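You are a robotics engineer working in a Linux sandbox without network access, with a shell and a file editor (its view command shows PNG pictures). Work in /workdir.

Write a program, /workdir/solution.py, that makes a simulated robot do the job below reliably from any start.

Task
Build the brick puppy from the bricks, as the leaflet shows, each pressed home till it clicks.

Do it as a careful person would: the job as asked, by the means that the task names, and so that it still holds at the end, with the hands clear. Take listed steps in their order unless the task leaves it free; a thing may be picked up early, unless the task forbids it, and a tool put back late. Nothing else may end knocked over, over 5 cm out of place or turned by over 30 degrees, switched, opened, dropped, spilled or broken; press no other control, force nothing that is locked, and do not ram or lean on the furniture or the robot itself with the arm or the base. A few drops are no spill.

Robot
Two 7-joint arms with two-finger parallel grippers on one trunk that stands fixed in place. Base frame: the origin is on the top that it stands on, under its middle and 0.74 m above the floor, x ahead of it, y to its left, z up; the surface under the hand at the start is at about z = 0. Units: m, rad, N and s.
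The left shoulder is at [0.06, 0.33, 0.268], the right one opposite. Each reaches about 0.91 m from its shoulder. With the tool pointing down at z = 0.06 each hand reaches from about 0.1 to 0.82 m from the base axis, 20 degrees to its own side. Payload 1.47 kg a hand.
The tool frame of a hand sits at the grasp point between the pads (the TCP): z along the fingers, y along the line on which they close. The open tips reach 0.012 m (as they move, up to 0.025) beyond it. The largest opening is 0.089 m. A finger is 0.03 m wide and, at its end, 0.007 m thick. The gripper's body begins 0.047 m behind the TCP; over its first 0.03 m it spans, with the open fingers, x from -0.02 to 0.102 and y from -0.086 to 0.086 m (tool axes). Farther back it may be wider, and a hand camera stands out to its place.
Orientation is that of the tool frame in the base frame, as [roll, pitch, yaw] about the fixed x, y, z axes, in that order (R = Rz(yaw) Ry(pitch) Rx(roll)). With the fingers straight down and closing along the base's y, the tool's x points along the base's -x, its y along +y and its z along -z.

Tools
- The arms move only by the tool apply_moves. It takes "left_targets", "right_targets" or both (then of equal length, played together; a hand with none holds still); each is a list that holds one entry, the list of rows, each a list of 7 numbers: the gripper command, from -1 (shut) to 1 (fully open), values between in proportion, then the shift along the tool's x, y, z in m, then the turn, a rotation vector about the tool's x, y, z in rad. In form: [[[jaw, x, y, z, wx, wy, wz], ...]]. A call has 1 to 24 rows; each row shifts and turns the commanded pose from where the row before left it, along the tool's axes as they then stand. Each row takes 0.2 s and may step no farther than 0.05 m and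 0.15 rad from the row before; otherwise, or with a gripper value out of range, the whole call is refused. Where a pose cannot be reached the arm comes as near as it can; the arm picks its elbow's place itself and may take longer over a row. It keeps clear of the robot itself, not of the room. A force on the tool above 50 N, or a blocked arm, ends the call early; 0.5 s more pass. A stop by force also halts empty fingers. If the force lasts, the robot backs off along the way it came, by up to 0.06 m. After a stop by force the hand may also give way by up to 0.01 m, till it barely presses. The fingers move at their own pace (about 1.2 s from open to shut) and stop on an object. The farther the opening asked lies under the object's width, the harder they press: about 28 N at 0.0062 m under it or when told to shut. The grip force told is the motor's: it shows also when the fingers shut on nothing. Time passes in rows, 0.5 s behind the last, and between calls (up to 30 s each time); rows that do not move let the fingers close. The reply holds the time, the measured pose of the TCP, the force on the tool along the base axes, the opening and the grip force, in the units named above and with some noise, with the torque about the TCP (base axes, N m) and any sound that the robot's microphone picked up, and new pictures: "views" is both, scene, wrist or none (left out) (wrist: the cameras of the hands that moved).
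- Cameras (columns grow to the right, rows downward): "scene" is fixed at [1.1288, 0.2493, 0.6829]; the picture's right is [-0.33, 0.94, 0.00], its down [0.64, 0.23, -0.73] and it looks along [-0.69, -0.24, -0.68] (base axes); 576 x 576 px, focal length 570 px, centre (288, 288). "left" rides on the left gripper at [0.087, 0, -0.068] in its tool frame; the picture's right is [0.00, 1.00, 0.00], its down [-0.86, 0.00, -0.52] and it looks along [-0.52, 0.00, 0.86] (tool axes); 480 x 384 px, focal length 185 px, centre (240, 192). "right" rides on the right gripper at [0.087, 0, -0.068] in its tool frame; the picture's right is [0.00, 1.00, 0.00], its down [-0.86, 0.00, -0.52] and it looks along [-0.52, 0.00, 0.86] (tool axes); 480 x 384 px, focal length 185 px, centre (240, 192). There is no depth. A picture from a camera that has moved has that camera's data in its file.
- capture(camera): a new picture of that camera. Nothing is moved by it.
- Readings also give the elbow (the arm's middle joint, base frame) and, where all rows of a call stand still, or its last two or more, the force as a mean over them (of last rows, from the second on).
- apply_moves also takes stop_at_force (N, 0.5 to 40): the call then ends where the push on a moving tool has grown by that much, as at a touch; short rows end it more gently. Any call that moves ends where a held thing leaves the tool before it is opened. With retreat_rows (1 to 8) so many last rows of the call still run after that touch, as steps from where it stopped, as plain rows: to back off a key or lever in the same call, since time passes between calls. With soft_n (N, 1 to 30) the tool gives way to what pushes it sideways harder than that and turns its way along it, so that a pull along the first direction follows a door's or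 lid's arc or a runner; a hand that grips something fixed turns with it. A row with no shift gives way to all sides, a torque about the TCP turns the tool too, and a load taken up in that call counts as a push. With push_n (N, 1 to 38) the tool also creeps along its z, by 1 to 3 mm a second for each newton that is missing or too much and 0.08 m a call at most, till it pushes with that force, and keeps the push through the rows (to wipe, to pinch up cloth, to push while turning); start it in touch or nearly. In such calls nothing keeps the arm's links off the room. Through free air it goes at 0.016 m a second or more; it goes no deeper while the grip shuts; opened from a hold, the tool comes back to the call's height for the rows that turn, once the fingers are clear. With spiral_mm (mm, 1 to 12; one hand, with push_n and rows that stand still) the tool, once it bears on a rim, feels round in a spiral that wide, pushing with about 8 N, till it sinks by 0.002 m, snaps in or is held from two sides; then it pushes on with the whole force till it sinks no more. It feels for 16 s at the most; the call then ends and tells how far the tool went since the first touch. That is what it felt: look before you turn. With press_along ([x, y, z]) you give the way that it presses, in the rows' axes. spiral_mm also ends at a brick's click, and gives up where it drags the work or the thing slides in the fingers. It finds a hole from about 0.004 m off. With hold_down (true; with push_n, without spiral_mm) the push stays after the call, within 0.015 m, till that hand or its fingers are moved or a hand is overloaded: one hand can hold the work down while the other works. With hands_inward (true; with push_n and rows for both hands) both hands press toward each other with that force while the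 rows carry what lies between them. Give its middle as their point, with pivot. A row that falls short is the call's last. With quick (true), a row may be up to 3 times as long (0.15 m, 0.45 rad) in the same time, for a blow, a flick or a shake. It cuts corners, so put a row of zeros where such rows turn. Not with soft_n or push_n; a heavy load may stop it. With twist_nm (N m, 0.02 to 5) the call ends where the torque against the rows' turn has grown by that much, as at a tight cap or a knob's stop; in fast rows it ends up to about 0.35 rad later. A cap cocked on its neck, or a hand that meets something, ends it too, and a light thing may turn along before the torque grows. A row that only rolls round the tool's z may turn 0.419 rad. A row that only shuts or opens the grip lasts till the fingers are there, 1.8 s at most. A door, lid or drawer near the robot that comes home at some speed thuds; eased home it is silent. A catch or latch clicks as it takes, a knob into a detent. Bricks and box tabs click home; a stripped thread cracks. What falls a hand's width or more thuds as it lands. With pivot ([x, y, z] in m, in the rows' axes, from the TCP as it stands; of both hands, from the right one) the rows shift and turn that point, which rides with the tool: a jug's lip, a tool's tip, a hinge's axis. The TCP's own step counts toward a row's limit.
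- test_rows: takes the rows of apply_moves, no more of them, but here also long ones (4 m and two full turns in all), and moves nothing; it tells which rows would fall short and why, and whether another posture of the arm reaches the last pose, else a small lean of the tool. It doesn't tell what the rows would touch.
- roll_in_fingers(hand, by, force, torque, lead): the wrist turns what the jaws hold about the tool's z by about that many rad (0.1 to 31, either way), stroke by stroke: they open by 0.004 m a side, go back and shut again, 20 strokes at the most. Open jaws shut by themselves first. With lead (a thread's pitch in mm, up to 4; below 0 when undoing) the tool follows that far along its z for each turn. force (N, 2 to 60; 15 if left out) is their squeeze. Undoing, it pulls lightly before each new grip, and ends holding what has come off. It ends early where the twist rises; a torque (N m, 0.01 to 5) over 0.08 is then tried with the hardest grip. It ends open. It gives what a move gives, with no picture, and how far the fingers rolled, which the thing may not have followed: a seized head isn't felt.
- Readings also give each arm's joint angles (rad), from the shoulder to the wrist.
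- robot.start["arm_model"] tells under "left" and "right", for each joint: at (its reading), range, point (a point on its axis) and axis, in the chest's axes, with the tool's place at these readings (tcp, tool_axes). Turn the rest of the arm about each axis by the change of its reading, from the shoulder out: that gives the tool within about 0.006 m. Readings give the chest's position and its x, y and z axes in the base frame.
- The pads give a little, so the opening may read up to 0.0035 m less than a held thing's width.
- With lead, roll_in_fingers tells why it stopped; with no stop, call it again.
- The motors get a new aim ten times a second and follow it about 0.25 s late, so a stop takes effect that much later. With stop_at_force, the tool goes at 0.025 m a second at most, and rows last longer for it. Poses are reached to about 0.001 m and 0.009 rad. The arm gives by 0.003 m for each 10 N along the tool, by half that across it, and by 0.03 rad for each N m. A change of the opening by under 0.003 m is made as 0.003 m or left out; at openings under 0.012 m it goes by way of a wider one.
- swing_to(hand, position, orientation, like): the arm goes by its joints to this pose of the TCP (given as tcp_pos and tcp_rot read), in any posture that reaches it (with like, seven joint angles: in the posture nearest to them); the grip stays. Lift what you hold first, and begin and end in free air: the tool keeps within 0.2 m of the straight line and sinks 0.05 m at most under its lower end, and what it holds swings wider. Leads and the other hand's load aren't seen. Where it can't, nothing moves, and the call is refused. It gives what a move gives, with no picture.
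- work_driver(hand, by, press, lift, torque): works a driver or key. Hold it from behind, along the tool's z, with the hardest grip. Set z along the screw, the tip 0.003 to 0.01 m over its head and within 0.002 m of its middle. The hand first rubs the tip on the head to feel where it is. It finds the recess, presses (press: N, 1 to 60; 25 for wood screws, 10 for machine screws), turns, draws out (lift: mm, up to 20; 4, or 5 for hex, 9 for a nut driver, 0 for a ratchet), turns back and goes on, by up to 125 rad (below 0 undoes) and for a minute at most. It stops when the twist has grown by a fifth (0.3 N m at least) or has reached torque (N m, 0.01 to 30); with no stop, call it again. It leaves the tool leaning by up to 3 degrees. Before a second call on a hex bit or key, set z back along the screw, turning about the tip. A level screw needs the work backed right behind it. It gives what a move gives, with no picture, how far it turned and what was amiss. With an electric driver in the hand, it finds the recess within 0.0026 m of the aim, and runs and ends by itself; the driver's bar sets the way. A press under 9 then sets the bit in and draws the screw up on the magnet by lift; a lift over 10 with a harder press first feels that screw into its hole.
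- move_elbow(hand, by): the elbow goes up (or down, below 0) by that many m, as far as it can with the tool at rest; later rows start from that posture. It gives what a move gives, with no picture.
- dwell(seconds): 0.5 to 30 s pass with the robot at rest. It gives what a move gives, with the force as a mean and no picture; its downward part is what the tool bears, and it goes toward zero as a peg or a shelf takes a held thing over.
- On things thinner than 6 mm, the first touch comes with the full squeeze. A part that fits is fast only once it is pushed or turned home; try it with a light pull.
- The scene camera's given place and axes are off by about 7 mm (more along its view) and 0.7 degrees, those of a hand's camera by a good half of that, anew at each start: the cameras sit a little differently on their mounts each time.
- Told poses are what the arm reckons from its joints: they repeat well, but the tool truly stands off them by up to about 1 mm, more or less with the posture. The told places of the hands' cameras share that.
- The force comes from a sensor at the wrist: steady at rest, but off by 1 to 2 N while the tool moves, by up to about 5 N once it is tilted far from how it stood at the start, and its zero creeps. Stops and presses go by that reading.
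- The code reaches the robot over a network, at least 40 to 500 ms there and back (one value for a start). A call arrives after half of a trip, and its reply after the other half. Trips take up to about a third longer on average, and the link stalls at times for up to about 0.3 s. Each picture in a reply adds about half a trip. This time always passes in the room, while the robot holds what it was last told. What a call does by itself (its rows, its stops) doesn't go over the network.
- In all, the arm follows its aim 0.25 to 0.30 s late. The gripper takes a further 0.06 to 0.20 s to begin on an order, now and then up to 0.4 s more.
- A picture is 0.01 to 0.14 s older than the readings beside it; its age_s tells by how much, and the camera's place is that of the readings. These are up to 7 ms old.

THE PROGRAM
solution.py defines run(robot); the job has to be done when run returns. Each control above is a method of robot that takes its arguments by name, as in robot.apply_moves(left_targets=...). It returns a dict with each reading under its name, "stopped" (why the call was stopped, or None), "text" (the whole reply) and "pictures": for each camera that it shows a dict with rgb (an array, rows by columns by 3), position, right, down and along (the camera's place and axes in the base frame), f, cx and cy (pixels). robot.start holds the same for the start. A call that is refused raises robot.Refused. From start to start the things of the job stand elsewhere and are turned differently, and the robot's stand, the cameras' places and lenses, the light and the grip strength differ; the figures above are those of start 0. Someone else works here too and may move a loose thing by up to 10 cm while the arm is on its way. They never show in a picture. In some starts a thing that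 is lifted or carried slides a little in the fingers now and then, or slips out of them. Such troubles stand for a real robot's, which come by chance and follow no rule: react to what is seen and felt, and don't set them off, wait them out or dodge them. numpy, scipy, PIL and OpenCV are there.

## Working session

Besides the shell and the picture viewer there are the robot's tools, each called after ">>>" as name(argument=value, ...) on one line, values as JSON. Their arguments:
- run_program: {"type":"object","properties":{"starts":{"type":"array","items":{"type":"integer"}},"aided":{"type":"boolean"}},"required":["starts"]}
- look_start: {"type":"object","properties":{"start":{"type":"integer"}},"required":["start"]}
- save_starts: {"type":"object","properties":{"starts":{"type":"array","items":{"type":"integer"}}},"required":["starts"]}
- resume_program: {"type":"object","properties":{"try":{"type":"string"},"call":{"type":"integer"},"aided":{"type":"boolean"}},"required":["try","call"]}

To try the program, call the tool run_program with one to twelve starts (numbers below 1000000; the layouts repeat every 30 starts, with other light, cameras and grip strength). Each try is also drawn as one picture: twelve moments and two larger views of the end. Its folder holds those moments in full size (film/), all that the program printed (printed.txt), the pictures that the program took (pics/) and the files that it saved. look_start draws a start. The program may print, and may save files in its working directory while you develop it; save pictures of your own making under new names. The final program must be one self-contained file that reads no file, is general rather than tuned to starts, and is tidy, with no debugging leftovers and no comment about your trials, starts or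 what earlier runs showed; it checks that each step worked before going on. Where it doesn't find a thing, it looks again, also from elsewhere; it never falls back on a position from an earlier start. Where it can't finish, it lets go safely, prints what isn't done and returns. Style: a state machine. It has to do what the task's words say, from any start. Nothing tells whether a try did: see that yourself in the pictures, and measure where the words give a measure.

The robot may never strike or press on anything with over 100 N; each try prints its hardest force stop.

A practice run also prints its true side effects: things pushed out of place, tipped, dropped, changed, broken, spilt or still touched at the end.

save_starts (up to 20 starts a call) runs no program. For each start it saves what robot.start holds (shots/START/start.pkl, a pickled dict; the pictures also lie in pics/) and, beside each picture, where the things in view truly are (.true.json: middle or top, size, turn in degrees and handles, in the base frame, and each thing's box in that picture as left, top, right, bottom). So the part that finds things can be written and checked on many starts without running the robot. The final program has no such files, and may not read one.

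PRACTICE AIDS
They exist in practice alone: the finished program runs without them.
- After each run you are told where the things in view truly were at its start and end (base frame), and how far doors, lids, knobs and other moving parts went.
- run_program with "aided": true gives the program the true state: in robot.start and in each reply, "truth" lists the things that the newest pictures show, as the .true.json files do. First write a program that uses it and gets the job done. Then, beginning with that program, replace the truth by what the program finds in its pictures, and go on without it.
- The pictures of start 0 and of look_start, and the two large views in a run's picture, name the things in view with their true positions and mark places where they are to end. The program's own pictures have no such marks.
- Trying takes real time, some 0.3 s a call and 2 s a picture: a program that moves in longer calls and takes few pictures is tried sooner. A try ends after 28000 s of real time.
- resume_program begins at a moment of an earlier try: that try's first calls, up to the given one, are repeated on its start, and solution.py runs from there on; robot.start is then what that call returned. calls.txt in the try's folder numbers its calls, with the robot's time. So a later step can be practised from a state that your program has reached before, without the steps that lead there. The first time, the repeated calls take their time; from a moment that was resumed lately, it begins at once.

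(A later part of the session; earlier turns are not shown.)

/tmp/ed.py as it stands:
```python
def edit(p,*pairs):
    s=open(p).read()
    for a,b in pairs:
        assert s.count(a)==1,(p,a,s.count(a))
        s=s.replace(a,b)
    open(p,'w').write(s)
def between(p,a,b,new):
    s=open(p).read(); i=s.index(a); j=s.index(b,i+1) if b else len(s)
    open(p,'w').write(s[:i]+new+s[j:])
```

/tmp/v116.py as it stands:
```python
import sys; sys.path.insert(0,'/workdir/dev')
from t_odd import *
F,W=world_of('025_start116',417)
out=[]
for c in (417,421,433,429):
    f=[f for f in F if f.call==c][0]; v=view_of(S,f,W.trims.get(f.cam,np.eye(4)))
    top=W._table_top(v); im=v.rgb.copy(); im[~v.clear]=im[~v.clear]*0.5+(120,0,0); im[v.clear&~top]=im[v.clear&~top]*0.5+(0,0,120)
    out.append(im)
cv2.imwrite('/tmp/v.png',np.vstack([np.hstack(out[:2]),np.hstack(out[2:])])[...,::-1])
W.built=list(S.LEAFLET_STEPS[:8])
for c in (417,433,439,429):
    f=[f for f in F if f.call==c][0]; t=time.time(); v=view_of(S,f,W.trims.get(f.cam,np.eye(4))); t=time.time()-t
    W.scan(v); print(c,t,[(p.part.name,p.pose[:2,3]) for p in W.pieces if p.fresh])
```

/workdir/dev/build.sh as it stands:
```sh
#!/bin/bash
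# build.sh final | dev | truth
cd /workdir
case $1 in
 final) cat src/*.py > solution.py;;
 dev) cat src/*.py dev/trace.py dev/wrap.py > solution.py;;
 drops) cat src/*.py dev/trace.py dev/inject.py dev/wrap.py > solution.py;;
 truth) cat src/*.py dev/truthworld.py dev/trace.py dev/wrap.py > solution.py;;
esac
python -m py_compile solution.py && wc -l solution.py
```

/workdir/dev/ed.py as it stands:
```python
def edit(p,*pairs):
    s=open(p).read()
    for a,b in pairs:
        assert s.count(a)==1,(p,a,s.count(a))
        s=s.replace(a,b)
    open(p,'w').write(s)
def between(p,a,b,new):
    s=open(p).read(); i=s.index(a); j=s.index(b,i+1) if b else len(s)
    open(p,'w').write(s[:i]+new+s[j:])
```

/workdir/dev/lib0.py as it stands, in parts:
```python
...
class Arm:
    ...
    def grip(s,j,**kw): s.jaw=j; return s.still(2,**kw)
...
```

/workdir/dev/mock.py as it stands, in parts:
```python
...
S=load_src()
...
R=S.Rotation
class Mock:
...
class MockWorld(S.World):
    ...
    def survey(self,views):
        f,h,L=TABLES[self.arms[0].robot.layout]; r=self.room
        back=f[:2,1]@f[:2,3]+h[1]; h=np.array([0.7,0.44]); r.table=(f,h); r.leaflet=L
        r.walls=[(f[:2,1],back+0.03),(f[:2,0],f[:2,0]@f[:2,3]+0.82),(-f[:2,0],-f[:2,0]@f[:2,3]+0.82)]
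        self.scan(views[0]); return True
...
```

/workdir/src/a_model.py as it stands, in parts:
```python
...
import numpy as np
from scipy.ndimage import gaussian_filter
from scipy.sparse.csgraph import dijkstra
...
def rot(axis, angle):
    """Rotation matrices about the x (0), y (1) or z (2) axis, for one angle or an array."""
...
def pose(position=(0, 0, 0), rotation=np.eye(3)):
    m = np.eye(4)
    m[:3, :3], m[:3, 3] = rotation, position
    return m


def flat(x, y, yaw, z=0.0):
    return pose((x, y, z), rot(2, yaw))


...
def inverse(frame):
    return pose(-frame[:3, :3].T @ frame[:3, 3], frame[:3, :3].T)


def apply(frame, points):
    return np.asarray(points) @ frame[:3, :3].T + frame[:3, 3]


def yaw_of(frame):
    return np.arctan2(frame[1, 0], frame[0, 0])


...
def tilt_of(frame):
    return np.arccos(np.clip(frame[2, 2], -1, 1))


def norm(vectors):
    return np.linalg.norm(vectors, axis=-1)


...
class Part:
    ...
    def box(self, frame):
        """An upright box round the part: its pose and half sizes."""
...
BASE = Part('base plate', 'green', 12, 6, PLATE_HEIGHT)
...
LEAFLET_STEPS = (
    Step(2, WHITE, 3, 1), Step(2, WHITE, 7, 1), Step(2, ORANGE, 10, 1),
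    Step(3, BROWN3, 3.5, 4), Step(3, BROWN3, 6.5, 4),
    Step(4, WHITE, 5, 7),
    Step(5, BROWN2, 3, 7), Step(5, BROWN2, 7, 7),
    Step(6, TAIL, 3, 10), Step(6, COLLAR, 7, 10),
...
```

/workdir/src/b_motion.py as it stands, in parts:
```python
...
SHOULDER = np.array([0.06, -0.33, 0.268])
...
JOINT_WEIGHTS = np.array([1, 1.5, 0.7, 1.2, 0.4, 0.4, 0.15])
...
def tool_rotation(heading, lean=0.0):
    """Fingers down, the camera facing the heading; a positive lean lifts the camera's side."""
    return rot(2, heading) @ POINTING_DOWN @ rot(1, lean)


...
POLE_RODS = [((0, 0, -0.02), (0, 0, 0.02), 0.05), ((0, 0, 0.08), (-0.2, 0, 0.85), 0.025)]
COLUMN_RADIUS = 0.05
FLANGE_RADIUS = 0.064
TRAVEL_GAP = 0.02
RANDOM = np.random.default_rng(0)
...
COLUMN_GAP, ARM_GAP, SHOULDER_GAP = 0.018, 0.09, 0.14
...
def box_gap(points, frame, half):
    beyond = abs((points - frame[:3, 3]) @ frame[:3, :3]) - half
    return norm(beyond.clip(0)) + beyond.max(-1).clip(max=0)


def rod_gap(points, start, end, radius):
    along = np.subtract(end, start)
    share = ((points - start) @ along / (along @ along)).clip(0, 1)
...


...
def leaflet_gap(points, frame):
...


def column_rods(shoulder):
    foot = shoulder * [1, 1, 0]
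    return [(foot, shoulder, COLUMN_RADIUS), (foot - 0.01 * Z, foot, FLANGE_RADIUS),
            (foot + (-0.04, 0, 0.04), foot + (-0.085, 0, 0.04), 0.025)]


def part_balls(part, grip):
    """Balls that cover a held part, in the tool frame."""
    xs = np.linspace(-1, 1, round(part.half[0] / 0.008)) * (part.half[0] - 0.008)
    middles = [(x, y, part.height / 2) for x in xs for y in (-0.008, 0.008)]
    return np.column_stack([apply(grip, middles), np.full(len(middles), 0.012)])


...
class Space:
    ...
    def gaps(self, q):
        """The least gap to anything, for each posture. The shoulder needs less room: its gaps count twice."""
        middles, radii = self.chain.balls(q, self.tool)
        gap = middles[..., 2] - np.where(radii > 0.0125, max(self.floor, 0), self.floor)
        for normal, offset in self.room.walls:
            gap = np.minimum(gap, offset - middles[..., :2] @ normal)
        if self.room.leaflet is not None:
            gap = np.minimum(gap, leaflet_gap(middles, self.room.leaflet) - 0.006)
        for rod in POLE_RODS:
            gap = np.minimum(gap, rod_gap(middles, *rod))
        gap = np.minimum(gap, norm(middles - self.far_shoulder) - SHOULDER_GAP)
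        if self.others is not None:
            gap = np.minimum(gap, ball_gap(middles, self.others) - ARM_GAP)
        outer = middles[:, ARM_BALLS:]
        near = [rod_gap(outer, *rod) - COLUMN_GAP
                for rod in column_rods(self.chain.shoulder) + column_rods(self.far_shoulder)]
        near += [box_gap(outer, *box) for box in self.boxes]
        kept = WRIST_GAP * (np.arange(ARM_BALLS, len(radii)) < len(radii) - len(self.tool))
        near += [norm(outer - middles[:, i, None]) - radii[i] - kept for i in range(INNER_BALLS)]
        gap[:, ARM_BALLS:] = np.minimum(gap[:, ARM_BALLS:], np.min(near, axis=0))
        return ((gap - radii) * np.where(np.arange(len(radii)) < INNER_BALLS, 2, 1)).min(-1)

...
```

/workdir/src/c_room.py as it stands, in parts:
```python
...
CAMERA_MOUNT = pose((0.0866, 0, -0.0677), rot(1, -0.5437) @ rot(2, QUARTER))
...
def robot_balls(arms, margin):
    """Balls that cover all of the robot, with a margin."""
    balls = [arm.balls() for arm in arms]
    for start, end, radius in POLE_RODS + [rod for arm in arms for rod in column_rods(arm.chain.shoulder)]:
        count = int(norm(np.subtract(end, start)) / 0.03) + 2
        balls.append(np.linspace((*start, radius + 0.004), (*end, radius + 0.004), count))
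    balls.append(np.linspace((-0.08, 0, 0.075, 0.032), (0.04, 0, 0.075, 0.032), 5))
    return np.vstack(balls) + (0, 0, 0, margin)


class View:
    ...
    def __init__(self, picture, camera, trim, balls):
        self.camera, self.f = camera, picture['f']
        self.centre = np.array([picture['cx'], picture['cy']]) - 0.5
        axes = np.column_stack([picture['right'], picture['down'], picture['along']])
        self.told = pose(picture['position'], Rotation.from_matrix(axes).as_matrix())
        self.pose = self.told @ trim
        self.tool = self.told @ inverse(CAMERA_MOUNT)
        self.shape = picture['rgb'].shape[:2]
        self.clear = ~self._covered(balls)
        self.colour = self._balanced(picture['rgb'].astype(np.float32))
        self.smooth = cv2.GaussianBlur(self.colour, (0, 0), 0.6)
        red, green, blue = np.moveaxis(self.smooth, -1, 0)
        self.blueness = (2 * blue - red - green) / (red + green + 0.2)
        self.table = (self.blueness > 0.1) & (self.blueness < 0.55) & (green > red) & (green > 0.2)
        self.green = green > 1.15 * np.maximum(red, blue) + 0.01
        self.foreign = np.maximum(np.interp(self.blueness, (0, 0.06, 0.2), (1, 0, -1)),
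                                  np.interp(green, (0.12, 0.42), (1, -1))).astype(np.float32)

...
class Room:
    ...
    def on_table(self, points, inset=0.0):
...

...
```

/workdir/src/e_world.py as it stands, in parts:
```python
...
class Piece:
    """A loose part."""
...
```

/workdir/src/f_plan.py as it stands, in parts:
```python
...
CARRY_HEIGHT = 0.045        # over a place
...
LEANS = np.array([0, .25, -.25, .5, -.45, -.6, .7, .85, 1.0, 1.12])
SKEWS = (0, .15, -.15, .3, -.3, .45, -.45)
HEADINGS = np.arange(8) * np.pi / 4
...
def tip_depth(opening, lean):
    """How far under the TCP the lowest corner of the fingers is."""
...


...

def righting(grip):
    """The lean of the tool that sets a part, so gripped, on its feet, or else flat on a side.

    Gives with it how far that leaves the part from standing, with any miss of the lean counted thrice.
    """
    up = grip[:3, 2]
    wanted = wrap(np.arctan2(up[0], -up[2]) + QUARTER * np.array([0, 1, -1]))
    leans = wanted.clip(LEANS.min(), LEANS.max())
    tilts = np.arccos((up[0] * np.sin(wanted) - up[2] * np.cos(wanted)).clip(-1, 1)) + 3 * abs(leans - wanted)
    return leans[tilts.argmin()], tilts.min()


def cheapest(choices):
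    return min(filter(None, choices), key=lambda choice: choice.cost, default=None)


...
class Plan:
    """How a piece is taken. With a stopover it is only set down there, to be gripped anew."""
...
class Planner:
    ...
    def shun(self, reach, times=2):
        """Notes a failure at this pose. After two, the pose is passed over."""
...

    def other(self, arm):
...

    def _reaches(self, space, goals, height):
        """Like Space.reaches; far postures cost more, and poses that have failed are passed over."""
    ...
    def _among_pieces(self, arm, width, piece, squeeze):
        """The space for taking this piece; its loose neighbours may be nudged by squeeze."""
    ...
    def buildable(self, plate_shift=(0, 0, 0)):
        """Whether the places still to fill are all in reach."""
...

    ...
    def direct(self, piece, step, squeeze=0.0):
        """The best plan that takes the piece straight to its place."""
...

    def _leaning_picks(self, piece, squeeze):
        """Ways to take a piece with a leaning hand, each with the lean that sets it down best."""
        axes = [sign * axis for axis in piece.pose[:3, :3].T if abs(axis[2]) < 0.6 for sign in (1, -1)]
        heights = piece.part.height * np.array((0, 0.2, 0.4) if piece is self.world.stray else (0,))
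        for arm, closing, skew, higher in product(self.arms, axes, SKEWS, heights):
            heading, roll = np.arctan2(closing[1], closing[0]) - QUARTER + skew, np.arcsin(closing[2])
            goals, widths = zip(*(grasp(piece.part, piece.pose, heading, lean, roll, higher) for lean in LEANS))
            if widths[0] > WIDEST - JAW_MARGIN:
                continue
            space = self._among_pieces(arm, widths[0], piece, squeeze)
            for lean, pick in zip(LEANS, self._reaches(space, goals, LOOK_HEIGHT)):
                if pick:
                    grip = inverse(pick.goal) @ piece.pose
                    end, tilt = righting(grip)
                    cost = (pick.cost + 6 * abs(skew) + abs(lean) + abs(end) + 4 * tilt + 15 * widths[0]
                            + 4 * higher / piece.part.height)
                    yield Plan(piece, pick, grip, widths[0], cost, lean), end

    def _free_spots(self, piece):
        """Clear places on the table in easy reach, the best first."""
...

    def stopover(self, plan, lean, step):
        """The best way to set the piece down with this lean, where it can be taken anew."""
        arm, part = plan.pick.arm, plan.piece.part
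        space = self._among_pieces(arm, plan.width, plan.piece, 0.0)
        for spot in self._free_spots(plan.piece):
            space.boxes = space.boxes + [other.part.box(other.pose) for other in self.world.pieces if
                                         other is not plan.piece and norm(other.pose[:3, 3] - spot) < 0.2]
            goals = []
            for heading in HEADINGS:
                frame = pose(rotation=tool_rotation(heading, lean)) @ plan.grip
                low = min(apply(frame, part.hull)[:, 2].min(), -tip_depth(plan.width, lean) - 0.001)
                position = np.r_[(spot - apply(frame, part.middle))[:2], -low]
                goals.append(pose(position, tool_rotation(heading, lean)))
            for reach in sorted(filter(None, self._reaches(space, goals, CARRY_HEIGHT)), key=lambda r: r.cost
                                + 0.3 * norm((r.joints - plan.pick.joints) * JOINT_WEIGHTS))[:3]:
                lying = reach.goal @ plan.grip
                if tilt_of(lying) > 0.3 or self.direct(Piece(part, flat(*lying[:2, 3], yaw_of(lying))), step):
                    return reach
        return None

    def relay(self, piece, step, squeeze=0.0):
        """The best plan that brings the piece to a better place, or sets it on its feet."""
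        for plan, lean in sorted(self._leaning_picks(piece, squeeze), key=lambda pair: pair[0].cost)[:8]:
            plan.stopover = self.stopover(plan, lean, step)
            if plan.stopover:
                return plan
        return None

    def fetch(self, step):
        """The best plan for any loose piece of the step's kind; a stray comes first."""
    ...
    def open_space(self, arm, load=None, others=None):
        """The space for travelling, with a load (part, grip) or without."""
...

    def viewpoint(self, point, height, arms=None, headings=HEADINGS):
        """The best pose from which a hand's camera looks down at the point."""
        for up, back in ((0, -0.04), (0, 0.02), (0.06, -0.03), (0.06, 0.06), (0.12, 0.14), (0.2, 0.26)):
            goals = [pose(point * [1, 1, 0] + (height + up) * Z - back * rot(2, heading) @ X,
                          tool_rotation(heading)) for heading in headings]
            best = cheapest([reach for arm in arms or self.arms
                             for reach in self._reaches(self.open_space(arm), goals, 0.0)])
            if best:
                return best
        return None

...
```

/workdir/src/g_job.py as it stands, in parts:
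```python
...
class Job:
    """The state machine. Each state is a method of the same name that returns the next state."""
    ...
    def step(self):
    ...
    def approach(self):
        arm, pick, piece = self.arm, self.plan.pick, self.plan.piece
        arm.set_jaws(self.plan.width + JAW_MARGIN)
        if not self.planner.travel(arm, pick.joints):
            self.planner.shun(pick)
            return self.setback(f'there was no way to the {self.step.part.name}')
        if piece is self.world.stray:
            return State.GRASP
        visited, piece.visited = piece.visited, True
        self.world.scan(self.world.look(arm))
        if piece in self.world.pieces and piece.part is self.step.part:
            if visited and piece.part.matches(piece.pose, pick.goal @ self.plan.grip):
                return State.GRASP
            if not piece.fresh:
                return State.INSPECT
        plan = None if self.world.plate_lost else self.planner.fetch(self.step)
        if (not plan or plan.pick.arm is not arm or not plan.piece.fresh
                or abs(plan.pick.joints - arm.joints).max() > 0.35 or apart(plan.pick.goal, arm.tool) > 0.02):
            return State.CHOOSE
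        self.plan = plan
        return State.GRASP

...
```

```bash
cd /workdir/dev; export OMP_NUM_THREADS=1; cp -r ../src /tmp/src_bak5; python - <<'E'
from ed import *
edit('/workdir/src/c_room.py',("(0, 0.06, 0.2), (1, 0, -1)","(0.02, 0.1, 0.2), (1, 0, -1)"))
edit('/workdir/src/a_model.py',("import gaussian_filter","import gaussian_filter, maximum_filter1d"))
P='/workdir/src/f_plan.py'
between(P,'def righting(grip):','def cheapest(','''def toppling(part, grip):
    """For each of ALL_LEANS of the tool, the part's rotation once it is let go on the table and at rest.

    Gives with them how far it topples to get there.
    """
    rotations = tool_rotation(0, ALL_LEANS) @ grip[:3, :3]
    rising = np.gradient(((part.middle - part.hull) @ rotations[:, 2].T).max(0)) > 0
    hollows = np.flatnonzero(~rising[:-1] & rising[1:])
    rests = hollows[(np.searchsorted(hollows, np.arange(len(rising))) - rising).clip(0, len(hollows) - 1)]
    return rotations[rests], abs(ALL_LEANS[rests] - ALL_LEANS)


def righting(part, grip):
    """The lean of the tool that leaves the part nearest to standing, the tilt that is left, and the toppling."""
    rotations, topples = toppling(part, grip)
    tilts = maximum_filter1d(np.arccos(rotations[:, 2, 2].clip(-1, 1)), 31)
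    best = np.where((ALL_LEANS >= LEANS.min()) & (ALL_LEANS <= LEANS.max()), tilts + topples, np.inf).argmin()
    return ALL_LEANS[best], tilts[best], topples[best]


''')
edit(P,("SKEWS = (","ALL_LEANS = np.arange(-300, 301) / 100\nSKEWS = ("),
('''        """Ways to take a piece with a leaning hand, each with the lean that sets it down best."""''',
 '''        """Ways to take a piece with a leaning hand, each with the best lean to set it down and the tilt left."""'''),
('''                    end, tilt = righting(grip)
                    cost = (pick.cost + 6 * abs(skew) + abs(lean) + abs(end) + 4 * tilt + 15 * widths[0]
                            + 4 * higher / piece.part.height)
                    yield Plan(piece, pick, grip, widths[0], cost, lean), end
''','''                    end, tilt, topple = righting(piece.part, grip)
                    cost = (pick.cost + 6 * abs(skew) + abs(lean) + abs(end) + 6 * tilt + 4 * topple
                            + 15 * widths[0] + 4 * higher / piece.part.height)
                    yield Plan(piece, pick, grip, widths[0], cost, lean), end, tilt
'''),
('''        for plan, lean in sorted(self._leaning_picks(piece, squeeze), key=lambda pair: pair[0].cost)[:8]:''',
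 '''        for plan, lean, _ in sorted(self._leaning_picks(piece, squeeze), key=lambda way: way[0].cost)[:8]:'''),
('''    def stopover(self, plan, lean, step):
''','''    def _handy(self, piece, step):
        """Whether a piece that lies so can be taken to its place, or else be turned nearer to standing."""
        tilt = tilt_of(piece.pose)
        if tilt < 0.3:
            return self.direct(Piece(piece.part, flat(*piece.pose[:2, 3], yaw_of(piece.pose))), step) is not None
        return any(left < tilt - 0.5 for _, _, left in self._leaning_picks(piece, 0.0, SKEWS[:1]))

    def stopover(self, plan, lean, step):
'''),
("def _leaning_picks(self, piece, squeeze):","def _leaning_picks(self, piece, squeeze, skews=SKEWS):"),
("product(self.arms, axes, SKEWS, heights)","product(self.arms, axes, skews, heights)"))
between(P,'''        space = self._among_pieces(arm, plan.width, plan.piece, 0.0)
        for spot''','    def relay(','''        space = self._among_pieces(arm, plan.width, plan.piece, 0.0)
        resting = toppling(part, plan.grip)[0][abs(ALL_LEANS - lean).argmin()]
        resting = pose(-(part.hull @ resting[2]).min() * Z - resting @ part.middle * [1, 1, 0], resting)
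        held = pose(rotation=tool_rotation(0, lean)) @ plan.grip
        low = min(apply(held, part.hull)[:, 2].min(), -tip_depth(plan.width, lean) - 0.001)
        release = pose(np.r_[-apply(held, part.middle)[:2], -low], tool_rotation(0, lean))
        for spot in self._free_spots(plan.piece):
            space.boxes = space.boxes + [other.part.box(other.pose) for other in self.world.pieces if
                                         other is not plan.piece and norm(other.pose[:3, 3] - spot) < 0.2]
            found = self._reaches(space, [flat(*spot[:2], heading) @ release for heading in HEADINGS], CARRY_HEIGHT)
            for reach in sorted(filter(None, found), key=lambda reach: reach.cost
                                + 0.3 * norm((reach.joints - plan.pick.joints) * JOINT_WEIGHTS)):
                if self._handy(Piece(part, reach.goal @ inverse(release) @ resting), step):
                    return reach
        return None

''')
E
cat > t_right.py <<'E'
"""Relay loop on strays, with an independent 3D toppling model."""
from mock import *
def settle(part,T):
    com=part.middle+((-0.002,0,-0.001) if part.top=='slope' else (0,0,0.001*(part.top=='studs')))
    Rm=T[:3,:3]; c=S.apply(T,com)
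    for k in range(700):
        P=(part.hull-com)@Rm.T; w=np.exp(-(P[:,2]-P[:,2].min())/0.00005); foot=w@P/w.sum()
        ax=np.cross(foot,S.Z); n=S.norm(ax)
        if n<1e-7: break
        Rm=R.from_rotvec(ax/n*(0.01 if k<500 else 0.001)).as_matrix()@Rm
    P=(part.hull-com)@Rm.T
    return S.pose(np.r_[c[:2],-P[:,2].min()]-Rm@com,Rm)
rng=np.random.default_rng(int(sys.argv[1]))
for trial in range(int(sys.argv[2])):
    i=int(rng.integers(30)); m=Mock(i); m.layout=i; job=S.Job(m); job.survey(); W=job.world
    n=[8,12,0,9,13,3,10,8][trial%8]; step=S.LEAFLET_STEPS[n]; part=step.part; W.built=list(S.LEAFLET_STEPS[:n])
    for s in S.LEAFLET_STEPS[:n+1]: W.pieces.remove([p for p in W.pieces if p.part is s.part][0])
    W.pieces=[p for p in W.pieces if p.part is not part]
    if not job.planner.buildable(): continue
    while True:
        p=W.plate[:3,3]+np.r_[rng.uniform(-.25,.25,2),0]
        if S.box_gap(p,*S.BASE.box(W.plate))>0.04 and W.room.on_table(p,0.05) and S.leaflet_gap(p,W.room.leaflet)>0.04 and all(S.norm(p-q.pose[:3,3])>.06 for q in W.pieces) and S.norm(p)>.15 and min(S.norm(p[:2]-(0.06,y)) for y in (.33,-.33))>.15: break
    tilt=2.41 if part.top=='slope' and trial%8<2 else rng.choice([np.pi/2,np.pi,-np.pi/2])
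    T=settle(part,S.pose(p,S.rot(2,rng.uniform(0,6.28))@S.rot(1 if trial%8<2 else int(rng.integers(2)),tilt))); line='%2d %-16s %s %3.0f'%(i,part.name,p[:2].round(2),np.degrees(S.tilt_of(T))); t0=time.time()
    for k in range(8):
        if S.tilt_of(T)<0.1: break
        W.stray=S.Piece(part,T); plan=job.planner.fetch(step)
        if not plan: line+=' NO PLAN'; break
        plan.pick.arm.joints=plan.stopover.joints
        T=settle(part,plan.stopover.goal@plan.grip); g=plan.stopover.goal
        line+=' [%.2f>%.2f] %3.0f'%(plan.lean,np.arcsin(g[2,0]),np.degrees(S.tilt_of(T)))
    print(line,'%.0fs'%(time.time()-t0),flush=True)
E
(timeout 500 python t_right.py 0 24 > /tmp/r0.txt 2>&1 & timeout 500 python t_right.py 1 24 > /tmp/r1.txt 2>&1; wait); cat /tmp/r0.txt /tmp/r1.txt | cut -c1-200
```

```text
25 white slope      [0.18 0.07] 138 [-0.60>1.12]   0 2s
19 beige slope      [0.59 0.44] 138 [-0.45>1.12]   0 2s
29 white 2x2 brick  [0.54 0.28]  90 [1.00>-0.58]   0 3s
12 red 2x2 plate    [ 0.41 -0.  ]  90 [-0.45>1.12]   0 7s
13 brown tile       [ 0.78 -0.04]  90 [0.50>1.12]   0 3s
20 brown 2x3 brick  [ 0.29 -0.3 ] 180 [-0.60>0.97]  90 [-0.45>1.12]   0 6s
11 brown 2x4 brick  [0.21 0.09]  90 [-0.60>0.97]   0 4s
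10 white slope      [ 0.44 -0.21]  90 [-0.45>1.12]   0 3s
20 white slope      [ 0.17 -0.14] 138 [-0.60>1.12]   0 2s
10 beige slope      [ 0.25 -0.23] 138 [-0.60>1.12]   0 2s
18 white 2x2 brick  [0.32 0.22] 180 [-0.45>1.12]  90 [-0.45>1.12]   0 4s
22 red 2x2 plate    [0.45 0.05]  90 [1.12>-0.46]   0 6s
29 brown tile       [0.54 0.5 ]  90 [-0.45>1.12]   0 4s
 4 brown 2x3 brick  [0.65 0.15]  90 [-0.45>1.12]   0 2s
 4 brown 2x4 brick  [0.37 0.18]  90 [-0.45>1.12]   0 3s
27 white slope      [0.32 0.01]  90 [-0.25>1.12]   0 3s
 2 white slope      [0.17 0.11] 138 [-0.45>1.12]   0 2s
22 beige slope      [ 0.23 -0.3 ] 138 [-0.60>1.12]   0 2s
 6 white 2x2 brick  [ 0.47 -0.08]  90 [-0.25>1.12]   0 4s
12 red 2x2 plate    [0.28 0.13]  90 [1.00>-0.58]   0 5s
23 brown tile       [ 0.54 -0.46] 180 [-0.45>1.12]  90 [-0.60>0.97]   0 7s
 2 brown 2x3 brick  [0.46 0.07]  90 [-0.45>1.12]   0 3s
23 brown 2x4 brick  [ 0.56 -0.43]  90 [-0.45>1.12]   0 2s
12 white slope      [0.32 0.16]  90 [-0.60>0.97]   0 2s
14 white slope      [ 0.6  -0.33] 138 [-0.60>1.12]   0 1s
15 beige slope      [ 0.29 -0.28] 138 [1.12>-0.60]   0 3s
 7 white 2x2 brick  [0.34 0.17] 180 [-0.60>0.97]  90 [-0.60>0.97]   0 6s
13 red 2x2 plate    [ 0.36 -0.18]  90 [-0.45>1.12]   0 5s
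 0 brown tile       [0.79 0.09]  90 [0.25>1.12]   0 3s
16 brown 2x3 brick  [ 0.23 -0.33]  90 [0.50>1.12]   0 4s
 8 brown 2x4 brick  [0.48 0.12]  90 [-0.45>1.12]   0 4s
27 white slope      [0.24 0.03] 138 [-0.60>1.12]   0 2s
 6 white slope      [ 0.44 -0.29] 138 [-0.60>1.12]   0 2s
17 beige slope      [ 0.41 -0.29] 138 [-0.60>1.12]   0 2s
16 white 2x2 brick  [0.51 0.02]  90 [-0.45>1.12]   0 4s
14 red 2x2 plate    [ 0.26 -0.4 ]  90 [-0.45>1.12]   0 4s
12 brown tile       [ 0.22 -0.22]  90 [-0.25>1.12]   0 5s
24 brown 2x3 brick  [0.5  0.27] 180 [1.00>-0.58]  90 [-0.25>1.12]   0 6s
 8 brown 2x4 brick  [ 0.36 -0.11]  90 [-0.45>1.12]   0 4s
 5 white slope      [ 0.24 -0.21] 138 [-0.60>1.12]   0 2s
18 white slope      [0.37 0.02] 138 [-0.60>1.12]   0 2s
 3 beige slope      [ 0.33 -0.19] 138 [-0.60>1.12]   0 2s
 2 white 2x2 brick  [0.26 0.31]  90 [-0.60>0.97]   0 3s
 3 red 2x2 plate    [ 0.43 -0.1 ]  90 [0.00>1.12]   0 5s
 4 brown tile       [0.34 0.06]  90 [-0.60>0.97]   0 5s
 9 brown 2x3 brick  [ 0.56 -0.41]  90 [-0.45>1.12]   0 2s
 7 brown 2x4 brick  [0.43 0.17]  90 [-0.45>1.12]   0 3s
23 white slope      [ 0.39 -0.39] 138 [-0.60>1.12]   0 2s
```

```bash
cd /workdir/dev; export OMP_NUM_THREADS=1; python - <<'E'
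from ed import *
P='/workdir/src/f_plan.py'
edit(P,('''    def viewpoint(self, point, height, arms=None, headings=HEADINGS):
''','''    def _in_sight(self, tool, point):
        """Whether the robot's columns leave the hand's camera a clear line to the point."""
        line = np.linspace((tool @ CAMERA_MOUNT)[:3, 3], point * [1, 1, 0], 20)
        gaps = np.min([rod_gap(line, *rod) for rod in FIXED_RODS], axis=0)
        return gaps.min() > min(0.02, gaps[-1] - 0.005)

    def viewpoint(self, point, height, arms=None, headings=HEADINGS):
'''),('''            best = cheapest([reach for arm in arms or self.arms
                             for reach in self._reaches(self.open_space(arm), goals, 0.0)])
''','''            best = cheapest(reach for arm in arms or self.arms
                            for reach in self._reaches(self.open_space(arm), goals, 0.0)
                            if reach and self._in_sight(reach.goal, point))
'''))
B='/workdir/src/b_motion.py'
between(B,'def column_rods(shoulder):','def part_balls(','')
edit(B,('''COLUMN_RADIUS = 0.05
FLANGE_RADIUS = 0.064
''','''COLUMN_RODS = [(foot + start, foot + end, radius) for foot in SHOULDER * [(1, 1, 0), (1, -1, 0)]
               for start, end, radius in (((0, 0, 0), SHOULDER[2] * Z, 0.05), ((0, 0, -0.01), (0, 0, 0), 0.064),
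                                          ((-0.04, 0, 0.04), (-0.085, 0, 0.04), 0.025))]
FIXED_RODS = POLE_RODS + COLUMN_RODS
'''),('''        near = [rod_gap(outer, *rod) - COLUMN_GAP
                for rod in column_rods(self.chain.shoulder) + column_rods(self.far_shoulder)]
''','''        near = [rod_gap(outer, *rod) - COLUMN_GAP for rod in COLUMN_RODS]
'''))
edit('/workdir/src/c_room.py',("in POLE_RODS + [rod for arm in arms for rod in column_rods(arm.chain.shoulder)]:","in FIXED_RODS:"))
edit('/workdir/src/g_job.py',('''        if piece in self.world.pieces and piece.part is self.step.part:
''','''        if not piece.fresh:
            self.planner.shun(pick, 1)
        if piece in self.world.pieces and piece.part is self.step.part:
'''))
E
grep -n "column_rods\|COLUMN_RADIUS\|FLANGE_RADIUS" ../src/*; python /tmp/v116.py; (timeout 500 python mock.py $(seq 0 2 28) > /tmp/m0.txt 2>&1 & timeout 500 python mock.py $(seq 1 2 29) > /tmp/m1.txt 2>&1; wait); cat /tmp/m0.txt /tmp/m1.txt | grep -v "^presses\|^The puppy is built.$" | cut -c1-60
```

```text
417 0.11488509178161621 [('white slope', array([0.0972, 0.2166]))]
433 0.22068047523498535 [('white slope', array([0.0971, 0.2167]))]
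439 0.11424589157104492 [('white slope', array([0.097 , 0.2167]))]
429 0.11669063568115234 [('white slope', array([0.0962, 0.2167]))]
0 built 14 calls 377 swings 94 pics 91 cal ['left', 'right']
2 built 14 calls 350 swings 67 pics 91 cal ['right', 'left']
4 built 14 calls 361 swings 80 pics 91 cal ['right', 'left']
6 built 14 calls 369 swings 88 pics 91 cal ['left', 'right']
8 built 14 calls 360 swings 79 pics 91 cal ['left', 'right']
10 built 14 calls 394 swings 98 pics 96 cal ['left', 'right'
12 built 14 calls 425 swings 101 pics 106 cal ['left', 'righ
14 built 14 calls 367 swings 85 pics 91 cal ['right', 'left'
16 built 14 calls 372 swings 75 pics 92 cal ['right'] approa
18 built 14 calls 349 swings 67 pics 91 cal ['right', 'left'
20 built 14 calls 496 swings 142 pics 116 cal ['left', 'righ
22 built 14 calls 371 swings 90 pics 91 cal ['left', 'right'
24 built 14 calls 361 swings 80 pics 86 cal ['right', 'left'
26 built 14 calls 454 swings 112 pics 111 cal ['right', 'lef
28 built 14 calls 378 swings 81 pics 96 cal ['left', 'right'
1 built 14 calls 399 swings 88 pics 101 cal ['left', 'right'
3 built 14 calls 379 swings 84 pics 96 cal ['left', 'right']
5 built 14 calls 386 swings 91 pics 96 cal ['left', 'right']
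7 built 14 calls 413 swings 100 pics 101 cal ['left', 'right
9 built 14 calls 350 swings 72 pics 87 cal ['right'] approac
11 built 14 calls 346 swings 68 pics 87 cal ['left'] approac
13 built 14 calls 440 swings 113 pics 106 cal ['right', 'lef
15 built 14 calls 457 swings 119 pics 111 cal ['right', 'lef
17 built 14 calls 354 swings 77 pics 87 cal ['right'] approa
19 built 14 calls 374 swings 93 pics 91 cal ['right', 'left'
drag [ 0.0318  0.0318 -0.    ]
21 built 14 calls 392 swings 100 pics 95 cal ['right', 'left
23 built 14 calls 378 swings 96 pics 91 cal ['left', 'right'
25 built 14 calls 421 swings 109 pics 101 cal ['right', 'lef
drag [ 0.045 -0.    -0.   ]
27 built 14 calls 440 swings 135 pics 100 cal ['right', 'lef
29 built 14 calls 418 swings 114 pics 97 cal ['left'] approa
```

```bash
cd /workdir; bash dev/build.sh dev
```

```text
2534 solution.py
```

>>> run_program(starts=[146,147,148,151,157,141], aided=true)

```text
start 146: the program ran to its end; ended at 1561 s after 737 calls; force stops 0; side effects: none; picture: runs/026_start146/film.png
truly, at the start (base frame, m): green base plate middle [0.449, -0.03, 0.005], turned 102.0 degrees; white two-by-two brick middle [0.6, 0.069, 0.012], turned -55.0 degrees; white two-by-two brick middle [0.326, 0.199, 0.012], turned 103.0 degrees; orange two-by-two brick middle [0.279, -0.009, 0.012], turned 110.0 degrees; brown two-by-three brick middle [0.478, 0.178, 0.012], turned -149.0 degrees; brown two-by-three brick middle [0.075, -0.047, 0.012], turned 87.0 degrees; white two-by-two brick middle [0.633, 0.176, 0.012], turned 176.0 degrees; brown two-by-two brick middle [0.198, -0.035, 0.012], turned -127.0 degrees; brown two-by-two brick middle [0.671, 0.096, 0.012], turned -47.0 degrees;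 white two-by-two sloped brick middle [0.098, 0.217, 0.012], turned -15.0 degrees; red two-by-two building plate middle [0.749, 0.094, 0.005], turned -95.0 degrees; brown two-by-four brick middle [0.764, -0.132, 0.012], turned 128.0 degrees; black two-by-four brick middle [0.816, 0.105, 0.012], turned 45.0 degrees; beige two-by-two sloped brick middle [0.593, -0.058, 0.012], turned 114.0 degrees; brown two-by-two building tile middle [0.398, 0.125, 0.003], turned -29.0 degrees; leaflet middle [0.344, -0.336, 0.133], turned 174.0 degrees
truly, at the end (base frame, m): green base plate middle [0.445, -0.033, 0.005], turned 104.0 degrees; white two-by-two brick middle [0.441, -0.017, 0.018], turned -166.0 degrees; white two-by-two brick middle [0.457, -0.079, 0.018], turned -166.0 degrees; orange two-by-two brick middle [0.43, 0.029, 0.018], turned 103.0 degrees; brown two-by-three brick middle [0.455, -0.072, 0.037], turned -76.0 degrees; brown two-by-three brick middle [0.443, -0.025, 0.037], turned 104.0 degrees; white two-by-two brick middle [0.449, -0.048, 0.057], turned -76.0 degrees; brown two-by-two brick middle [0.441, -0.017, 0.057], turned 104.0 degrees; brown two-by-two brick middle [0.457, -0.079, 0.057], turned -76.0 degrees; white two-by-two sloped brick middle [0.457, -0.079, 0.076], turned 104.0 degrees; brown two-by-four brick middle [0.442, -0.017, 0.082], turned 104.0 degrees; black two-by-four brick middle [0.445, -0.033, 0.101], turned -166.0 degrees; beige two-by-two sloped brick middle [0.438, -0.002, 0.101], turned 104.0 degrees; brown two-by-two building tile middle [0.445, -0.033, 0.112], turned -76.0 degrees; leaflet middle [0.344, -0.336, 0.133], turned 174.0 degrees
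presses 22141111111114
The puppy is built.
real 2161 s, cpu 246 s

start 147: the program ran to its end; ended at 1024 s after 587 calls; force stops 0; side effects: none; picture: runs/026_start147/film.png
truly, at the start (base frame, m): green base plate middle [0.258, 0.25, 0.005], turned -47.0 degrees; white two-by-two brick middle [0.483, 0.466, 0.012], turned -147.0 degrees; white two-by-two brick middle [0.355, 0.069, 0.012], turned 165.0 degrees; orange two-by-two brick middle [0.286, 0.05, 0.012], turned -18.0 degrees; brown two-by-three brick middle [0.227, -0.055, 0.012], turned 142.0 degrees; brown two-by-three brick middle [0.116, 0.193, 0.012], turned -73.0 degrees; white two-by-two brick middle [0.379, 0.333, 0.012], turned -133.0 degrees; brown two-by-two brick middle [0.065, 0.095, 0.012], turned -116.0 degrees; brown two-by-two brick middle [0.507, 0.073, 0.012], turned 120.0 degrees; white two-by-two sloped brick middle [-0.001, -0.208, 0.012], turned -122.0 degrees; red two-by-two building plate middle [0.413, 0.411, 0.005], turned -151.0 degrees; brown two-by-four brick middle [0.676, 0.316, 0.012], turned 162.0 degrees; black two-by-four brick middle [0.488, 0.363, 0.012], turned -41.0 degrees; beige two-by-two sloped brick middle [0.665, 0.132, 0.012], turned -123.0 degrees; brown two-by-two building tile middle [0.464, 0.178, 0.003], turned -6.0 degrees; leaflet middle [0.555, -0.141, 0.133], turned -143.0 degrees
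truly, at the end (base frame, m): green base plate middle [0.31, 0.25, 0.005], turned -44.0 degrees; white two-by-two brick middle [0.321, 0.239, 0.057], turned -45.0 degrees; white two-by-two brick middle [0.344, 0.217, 0.018], turned 136.0 degrees; orange two-by-two brick middle [0.264, 0.295, 0.018], turned -44.0 degrees; brown two-by-three brick middle [0.339, 0.222, 0.037], turned -44.0 degrees; brown two-by-three brick middle [0.304, 0.256, 0.037], turned 135.0 degrees; white two-by-two brick middle [0.299, 0.261, 0.018], turned 135.0 degrees; brown two-by-two brick middle [0.299, 0.261, 0.057], turned 135.0 degrees; brown two-by-two brick middle [0.344, 0.217, 0.057], turned 136.0 degrees; white two-by-two sloped brick middle [0.344, 0.217, 0.076], turned 136.0 degrees; brown two-by-four brick middle [0.299, 0.261, 0.082], turned 135.0 degrees; black two-by-four brick middle [0.31, 0.25, 0.101], turned -135.0 degrees; beige two-by-two sloped brick middle [0.288, 0.273, 0.101], turned 136.0 degrees; brown two-by-two building tile middle [0.31, 0.25, 0.112], turned -45.0 degrees; leaflet middle [0.555, -0.141, 0.133], turned -143.0 degrees
#127 [2] the orange 2x2 brick was not gripped squarely
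presses 11211111111111
The puppy is built.
real 1604 s, cpu 216 s

start 148: the program ran to its end; ended at 1489 s after 641 calls; force stops 0; side effects: none; picture: runs/026_start148/film.png
truly, at the start (base frame, m): green base plate middle [0.375, -0.03, 0.005], turned -180.0 degrees; white two-by-two brick middle [0.416, 0.189, 0.012], turned -170.0 degrees; white two-by-two brick middle [0.333, 0.108, 0.012], turned 127.0 degrees; orange two-by-two brick middle [0.093, -0.183, 0.012], turned 18.0 degrees; brown two-by-three brick middle [0.219, -0.06, 0.012], turned 170.0 degrees; brown two-by-three brick middle [0.094, 0.221, 0.012], turned 20.0 degrees; white two-by-two brick middle [0.637, -0.164, 0.012], turned 156.0 degrees; brown two-by-two brick middle [0.204, 0.131, 0.012], turned 156.0 degrees; brown two-by-two brick middle [0.648, -0.015, 0.012], turned 4.0 degrees; white two-by-two sloped brick middle [0.209, 0.046, 0.012], turned 84.0 degrees; red two-by-two building plate middle [0.405, 0.118, 0.005], turned -96.0 degrees; brown two-by-four brick middle [0.737, 0.163, 0.012], turned 144.0 degrees; black two-by-four brick middle [0.444, 0.273, 0.012], turned -155.0 degrees; beige two-by-two sloped brick middle [0.653, 0.19, 0.012], turned -27.0 degrees; brown two-by-two building tile middle [0.517, -0.029, 0.003], turned -14.0 degrees; leaflet middle [0.403, -0.345, 0.133], turned 174.0 degrees
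truly, at the end (base frame, m): green base plate middle [0.373, -0.03, 0.005], turned -179.0 degrees; white two-by-two brick middle [0.389, -0.029, 0.018], turned 1.0 degrees; white two-by-two brick middle [0.357, -0.03, 0.057], turned -89.0 degrees; orange two-by-two brick middle [0.437, -0.028, 0.018], turned 1.0 degrees; brown two-by-three brick middle [0.333, -0.03, 0.037], turned 1.0 degrees; brown two-by-three brick middle [0.381, -0.029, 0.037], turned -179.0 degrees; white two-by-two brick middle [0.325, -0.031, 0.018], turned -179.0 degrees; brown two-by-two brick middle [0.389, -0.029, 0.057], turned -89.0 degrees; brown two-by-two brick middle [0.325, -0.031, 0.057], turned 1.0 degrees; white two-by-two sloped brick middle [0.325, -0.031, 0.076], turned 1.0 degrees; red two-by-two building plate middle [0.389, -0.029, 0.069], turned 91.0 degrees; brown two-by-four brick middle [0.389, -0.029, 0.082], turned -179.0 degrees; black two-by-four brick middle [0.373, -0.03, 0.101], turned -89.0 degrees; beige two-by-two sloped brick middle [0.405, -0.029, 0.101], turned 1.0 degrees; brown two-by-two building tile middle [0.373, -0.03, 0.112], turned 91.0 degrees; leaflet middle [0.403, -0.345, 0.133], turned 174.0 degrees
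#151 [3] the brown 2x3 brick slid in the fingers, or its place was not seen
#360 [7] the brown 2x2 brick did not get to its place
#528 [12] the beige slope did not get to its place
presses 11111111111111
The puppy is built.
real 2109 s, cpu 270 s

start 151: the program ran to its end; ended at 1094 s after 554 calls; force stops 0; side effects: none; picture: runs/026_start151/film.png
truly, at the start (base frame, m): green base plate middle [0.427, 0.008, 0.005], turned -7.0 degrees; white two-by-two brick middle [0.785, -0.106, 0.012], turned -82.0 degrees; white two-by-two brick middle [0.538, 0.105, 0.012], turned -91.0 degrees; orange two-by-two brick middle [0.379, -0.143, 0.012], turned 21.0 degrees; brown two-by-three brick middle [0.095, -0.013, 0.012], turned 142.0 degrees; brown two-by-three brick middle [0.276, 0.067, 0.012], turned -114.0 degrees; white two-by-two brick middle [0.615, 0.216, 0.012], turned 152.0 degrees; brown two-by-two brick middle [0.205, 0.18, 0.012], turned 122.0 degrees; brown two-by-two brick middle [0.554, -0.18, 0.012], turned 69.0 degrees; white two-by-two sloped brick middle [0.281, -0.174, 0.012], turned -81.0 degrees; red two-by-two building plate middle [0.489, 0.178, 0.005], turned 140.0 degrees; brown two-by-four brick middle [0.651, 0.048, 0.012], turned 131.0 degrees; black two-by-four brick middle [0.77, 0.115, 0.012], turned 71.0 degrees; beige two-by-two sloped brick middle [0.686, -0.128, 0.012], turned 71.0 degrees; brown two-by-two building tile middle [0.487, -0.089, 0.003], turned -123.0 degrees; leaflet middle [0.396, -0.347, 0.133], turned 176.0 degrees
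truly, at the end (base frame, m): green base plate middle [0.422, 0.006, 0.005], turned -8.0 degrees; white two-by-two brick middle [0.437, 0.003, 0.057], turned -8.0 degrees; white two-by-two brick middle [0.469, -0.001, 0.018], turned -98.0 degrees; orange two-by-two brick middle [0.358, 0.014, 0.018], turned -8.0 degrees; brown two-by-three brick middle [0.414, 0.007, 0.037], turned 172.0 degrees; brown two-by-three brick middle [0.461, 0.0, 0.037], turned -8.0 degrees; white two-by-two brick middle [0.406, 0.008, 0.018], turned -98.0 degrees; brown two-by-two brick middle [0.406, 0.008, 0.057], turned -98.0 degrees; brown two-by-two brick middle [0.469, -0.001, 0.057], turned 82.0 degrees; white two-by-two sloped brick middle [0.469, -0.001, 0.076], turned 172.0 degrees; brown two-by-four brick middle [0.406, 0.008, 0.082], turned 172.0 degrees; black two-by-four brick middle [0.421, 0.005, 0.101], turned -98.0 degrees; beige two-by-two sloped brick middle [0.39, 0.01, 0.101], turned 172.0 degrees; brown two-by-two building tile middle [0.421, 0.005, 0.112], turned 172.0 degrees; leaflet middle [0.396, -0.347, 0.133], turned 176.0 degrees
presses 11111111114111
The puppy is built.
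real 1643 s, cpu 179 s

start 157: the program ran to its end; ended at 1095 s after 539 calls; force stops 0; side effects: none; picture: runs/026_start157/film.png
truly, at the start (base frame, m): green base plate middle [0.425, 0.028, 0.005], turned 6.0 degrees; white two-by-two brick middle [0.669, -0.131, 0.012], turned 164.0 degrees; white two-by-two brick middle [0.212, 0.027, 0.012], turned -1.0 degrees; orange two-by-two brick middle [0.151, -0.018, 0.012], turned 72.0 degrees; brown two-by-three brick middle [0.139, 0.067, 0.012], turned -79.0 degrees; brown two-by-three brick middle [0.194, 0.259, 0.012], turned -84.0 degrees; white two-by-two brick middle [0.553, -0.168, 0.012], turned 61.0 degrees; brown two-by-two brick middle [0.579, 0.042, 0.012], turned 3.0 degrees; brown two-by-two brick middle [0.857, 0.02, 0.012], turned -150.0 degrees; white two-by-two sloped brick middle [0.257, -0.073, 0.012], turned -35.0 degrees; red two-by-two building plate middle [0.567, 0.15, 0.005], turned -128.0 degrees; brown two-by-four brick middle [0.581, 0.257, 0.012], turned 24.0 degrees; black two-by-four brick middle [0.832, 0.103, 0.012], turned -97.0 degrees; beige two-by-two sloped brick middle [0.421, -0.089, 0.012], turned -86.0 degrees; brown two-by-two building tile middle [0.506, 0.16, 0.003], turned 1.0 degrees; leaflet middle [0.403, -0.328, 0.133], turned -177.0 degrees
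truly, at the end (base frame, m): green base plate middle [0.425, 0.026, 0.005], turned 7.0 degrees; white two-by-two brick middle [0.409, 0.024, 0.057], turned 7.0 degrees; white two-by-two brick middle [0.378, 0.02, 0.018], turned -173.0 degrees; orange two-by-two brick middle [0.489, 0.034, 0.018], turned 7.0 degrees; brown two-by-three brick middle [0.386, 0.021, 0.037], turned 7.0 degrees; brown two-by-three brick middle [0.433, 0.027, 0.037], turned 7.0 degrees; white two-by-two brick middle [0.441, 0.028, 0.018], turned -83.0 degrees; brown two-by-two brick middle [0.378, 0.02, 0.057], turned 7.0 degrees; brown two-by-two brick middle [0.441, 0.028, 0.057], turned -173.0 degrees; white two-by-two sloped brick middle [0.378, 0.02, 0.076], turned 7.0 degrees; red two-by-two building plate middle [0.441, 0.028, 0.069], turned 97.0 degrees; brown two-by-four brick middle [0.441, 0.028, 0.082], turned 7.0 degrees; black two-by-four brick middle [0.425, 0.026, 0.101], turned 97.0 degrees; beige two-by-two sloped brick middle [0.457, 0.03, 0.101], turned 7.0 degrees; brown two-by-two building tile middle [0.425, 0.026, 0.112], turned 7.0 degrees; leaflet middle [0.403, -0.328, 0.133], turned -177.0 degrees
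presses 11111111111111
The puppy is built.
real 1652 s, cpu 166 s

start 141: the program ran to its end; ended at 767 s after 489 calls; force stops 0; side effects: none; picture: runs/026_start141/film.png
truly, at the start (base frame, m): green base plate middle [0.284, 0.283, 0.005], turned 138.0 degrees; white two-by-two brick middle [0.503, 0.578, 0.012], turned 75.0 degrees; white two-by-two brick middle [0.349, 0.046, 0.012], turned -50.0 degrees; orange two-by-two brick middle [0.062, -0.1, 0.012], turned -67.0 degrees; brown two-by-three brick middle [0.35, 0.446, 0.012], turned -109.0 degrees; brown two-by-three brick middle [0.154, 0.098, 0.012], turned -177.0 degrees; white two-by-two brick middle [0.387, 0.165, 0.012], turned 117.0 degrees; brown two-by-two brick middle [0.422, 0.226, 0.012], turned 42.0 degrees; white two-by-two sloped brick middle [0.233, -0.063, 0.012], turned -74.0 degrees; red two-by-two building plate middle [0.406, 0.337, 0.005], turned -13.0 degrees; brown two-by-four brick middle [0.609, 0.374, 0.012], turned -140.0 degrees; black two-by-four brick middle [0.731, 0.447, 0.012], turned 164.0 degrees; beige two-by-two sloped brick middle [0.506, 0.427, 0.012], turned 122.0 degrees; brown two-by-two building tile middle [0.552, 0.193, 0.003], turned 39.0 degrees; leaflet middle [0.62, -0.036, 0.133], turned -133.0 degrees
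truly, at the end (base frame, m): green base plate middle [0.291, 0.379, 0.005], turned 140.0 degrees; white two-by-two brick middle [0.303, 0.369, 0.057], turned -130.0 degrees; white two-by-two brick middle [0.278, 0.39, 0.018], turned -130.0 degrees; orange two-by-two brick middle [0.241, 0.42, 0.018], turned -40.0 degrees; brown two-by-three brick middle [0.321, 0.354, 0.037], turned -40.0 degrees; brown two-by-three brick middle [0.285, 0.384, 0.037], turned 140.0 degrees; white two-by-two brick middle [0.328, 0.349, 0.018], turned -130.0 degrees; brown two-by-two brick middle [0.278, 0.389, 0.057], turned 50.0 degrees; brown two-by-two brick middle [0.328, 0.349, 0.057], turned 51.0 degrees; white two-by-two sloped brick middle [0.328, 0.349, 0.076], turned 141.0 degrees; brown two-by-four brick middle [0.279, 0.389, 0.082], turned 140.0 degrees; black two-by-four brick middle [0.291, 0.379, 0.101], turned 50.0 degrees; beige two-by-two sloped brick middle [0.266, 0.4, 0.101], turned 140.0 degrees; brown two-by-two building tile middle [0.291, 0.379, 0.112], turned 50.0 degrees; leaflet middle [0.62, -0.036, 0.133], turned -133.0 degrees
presses 11111111111111
The puppy is built.
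real 1297 s, cpu 116 s
```

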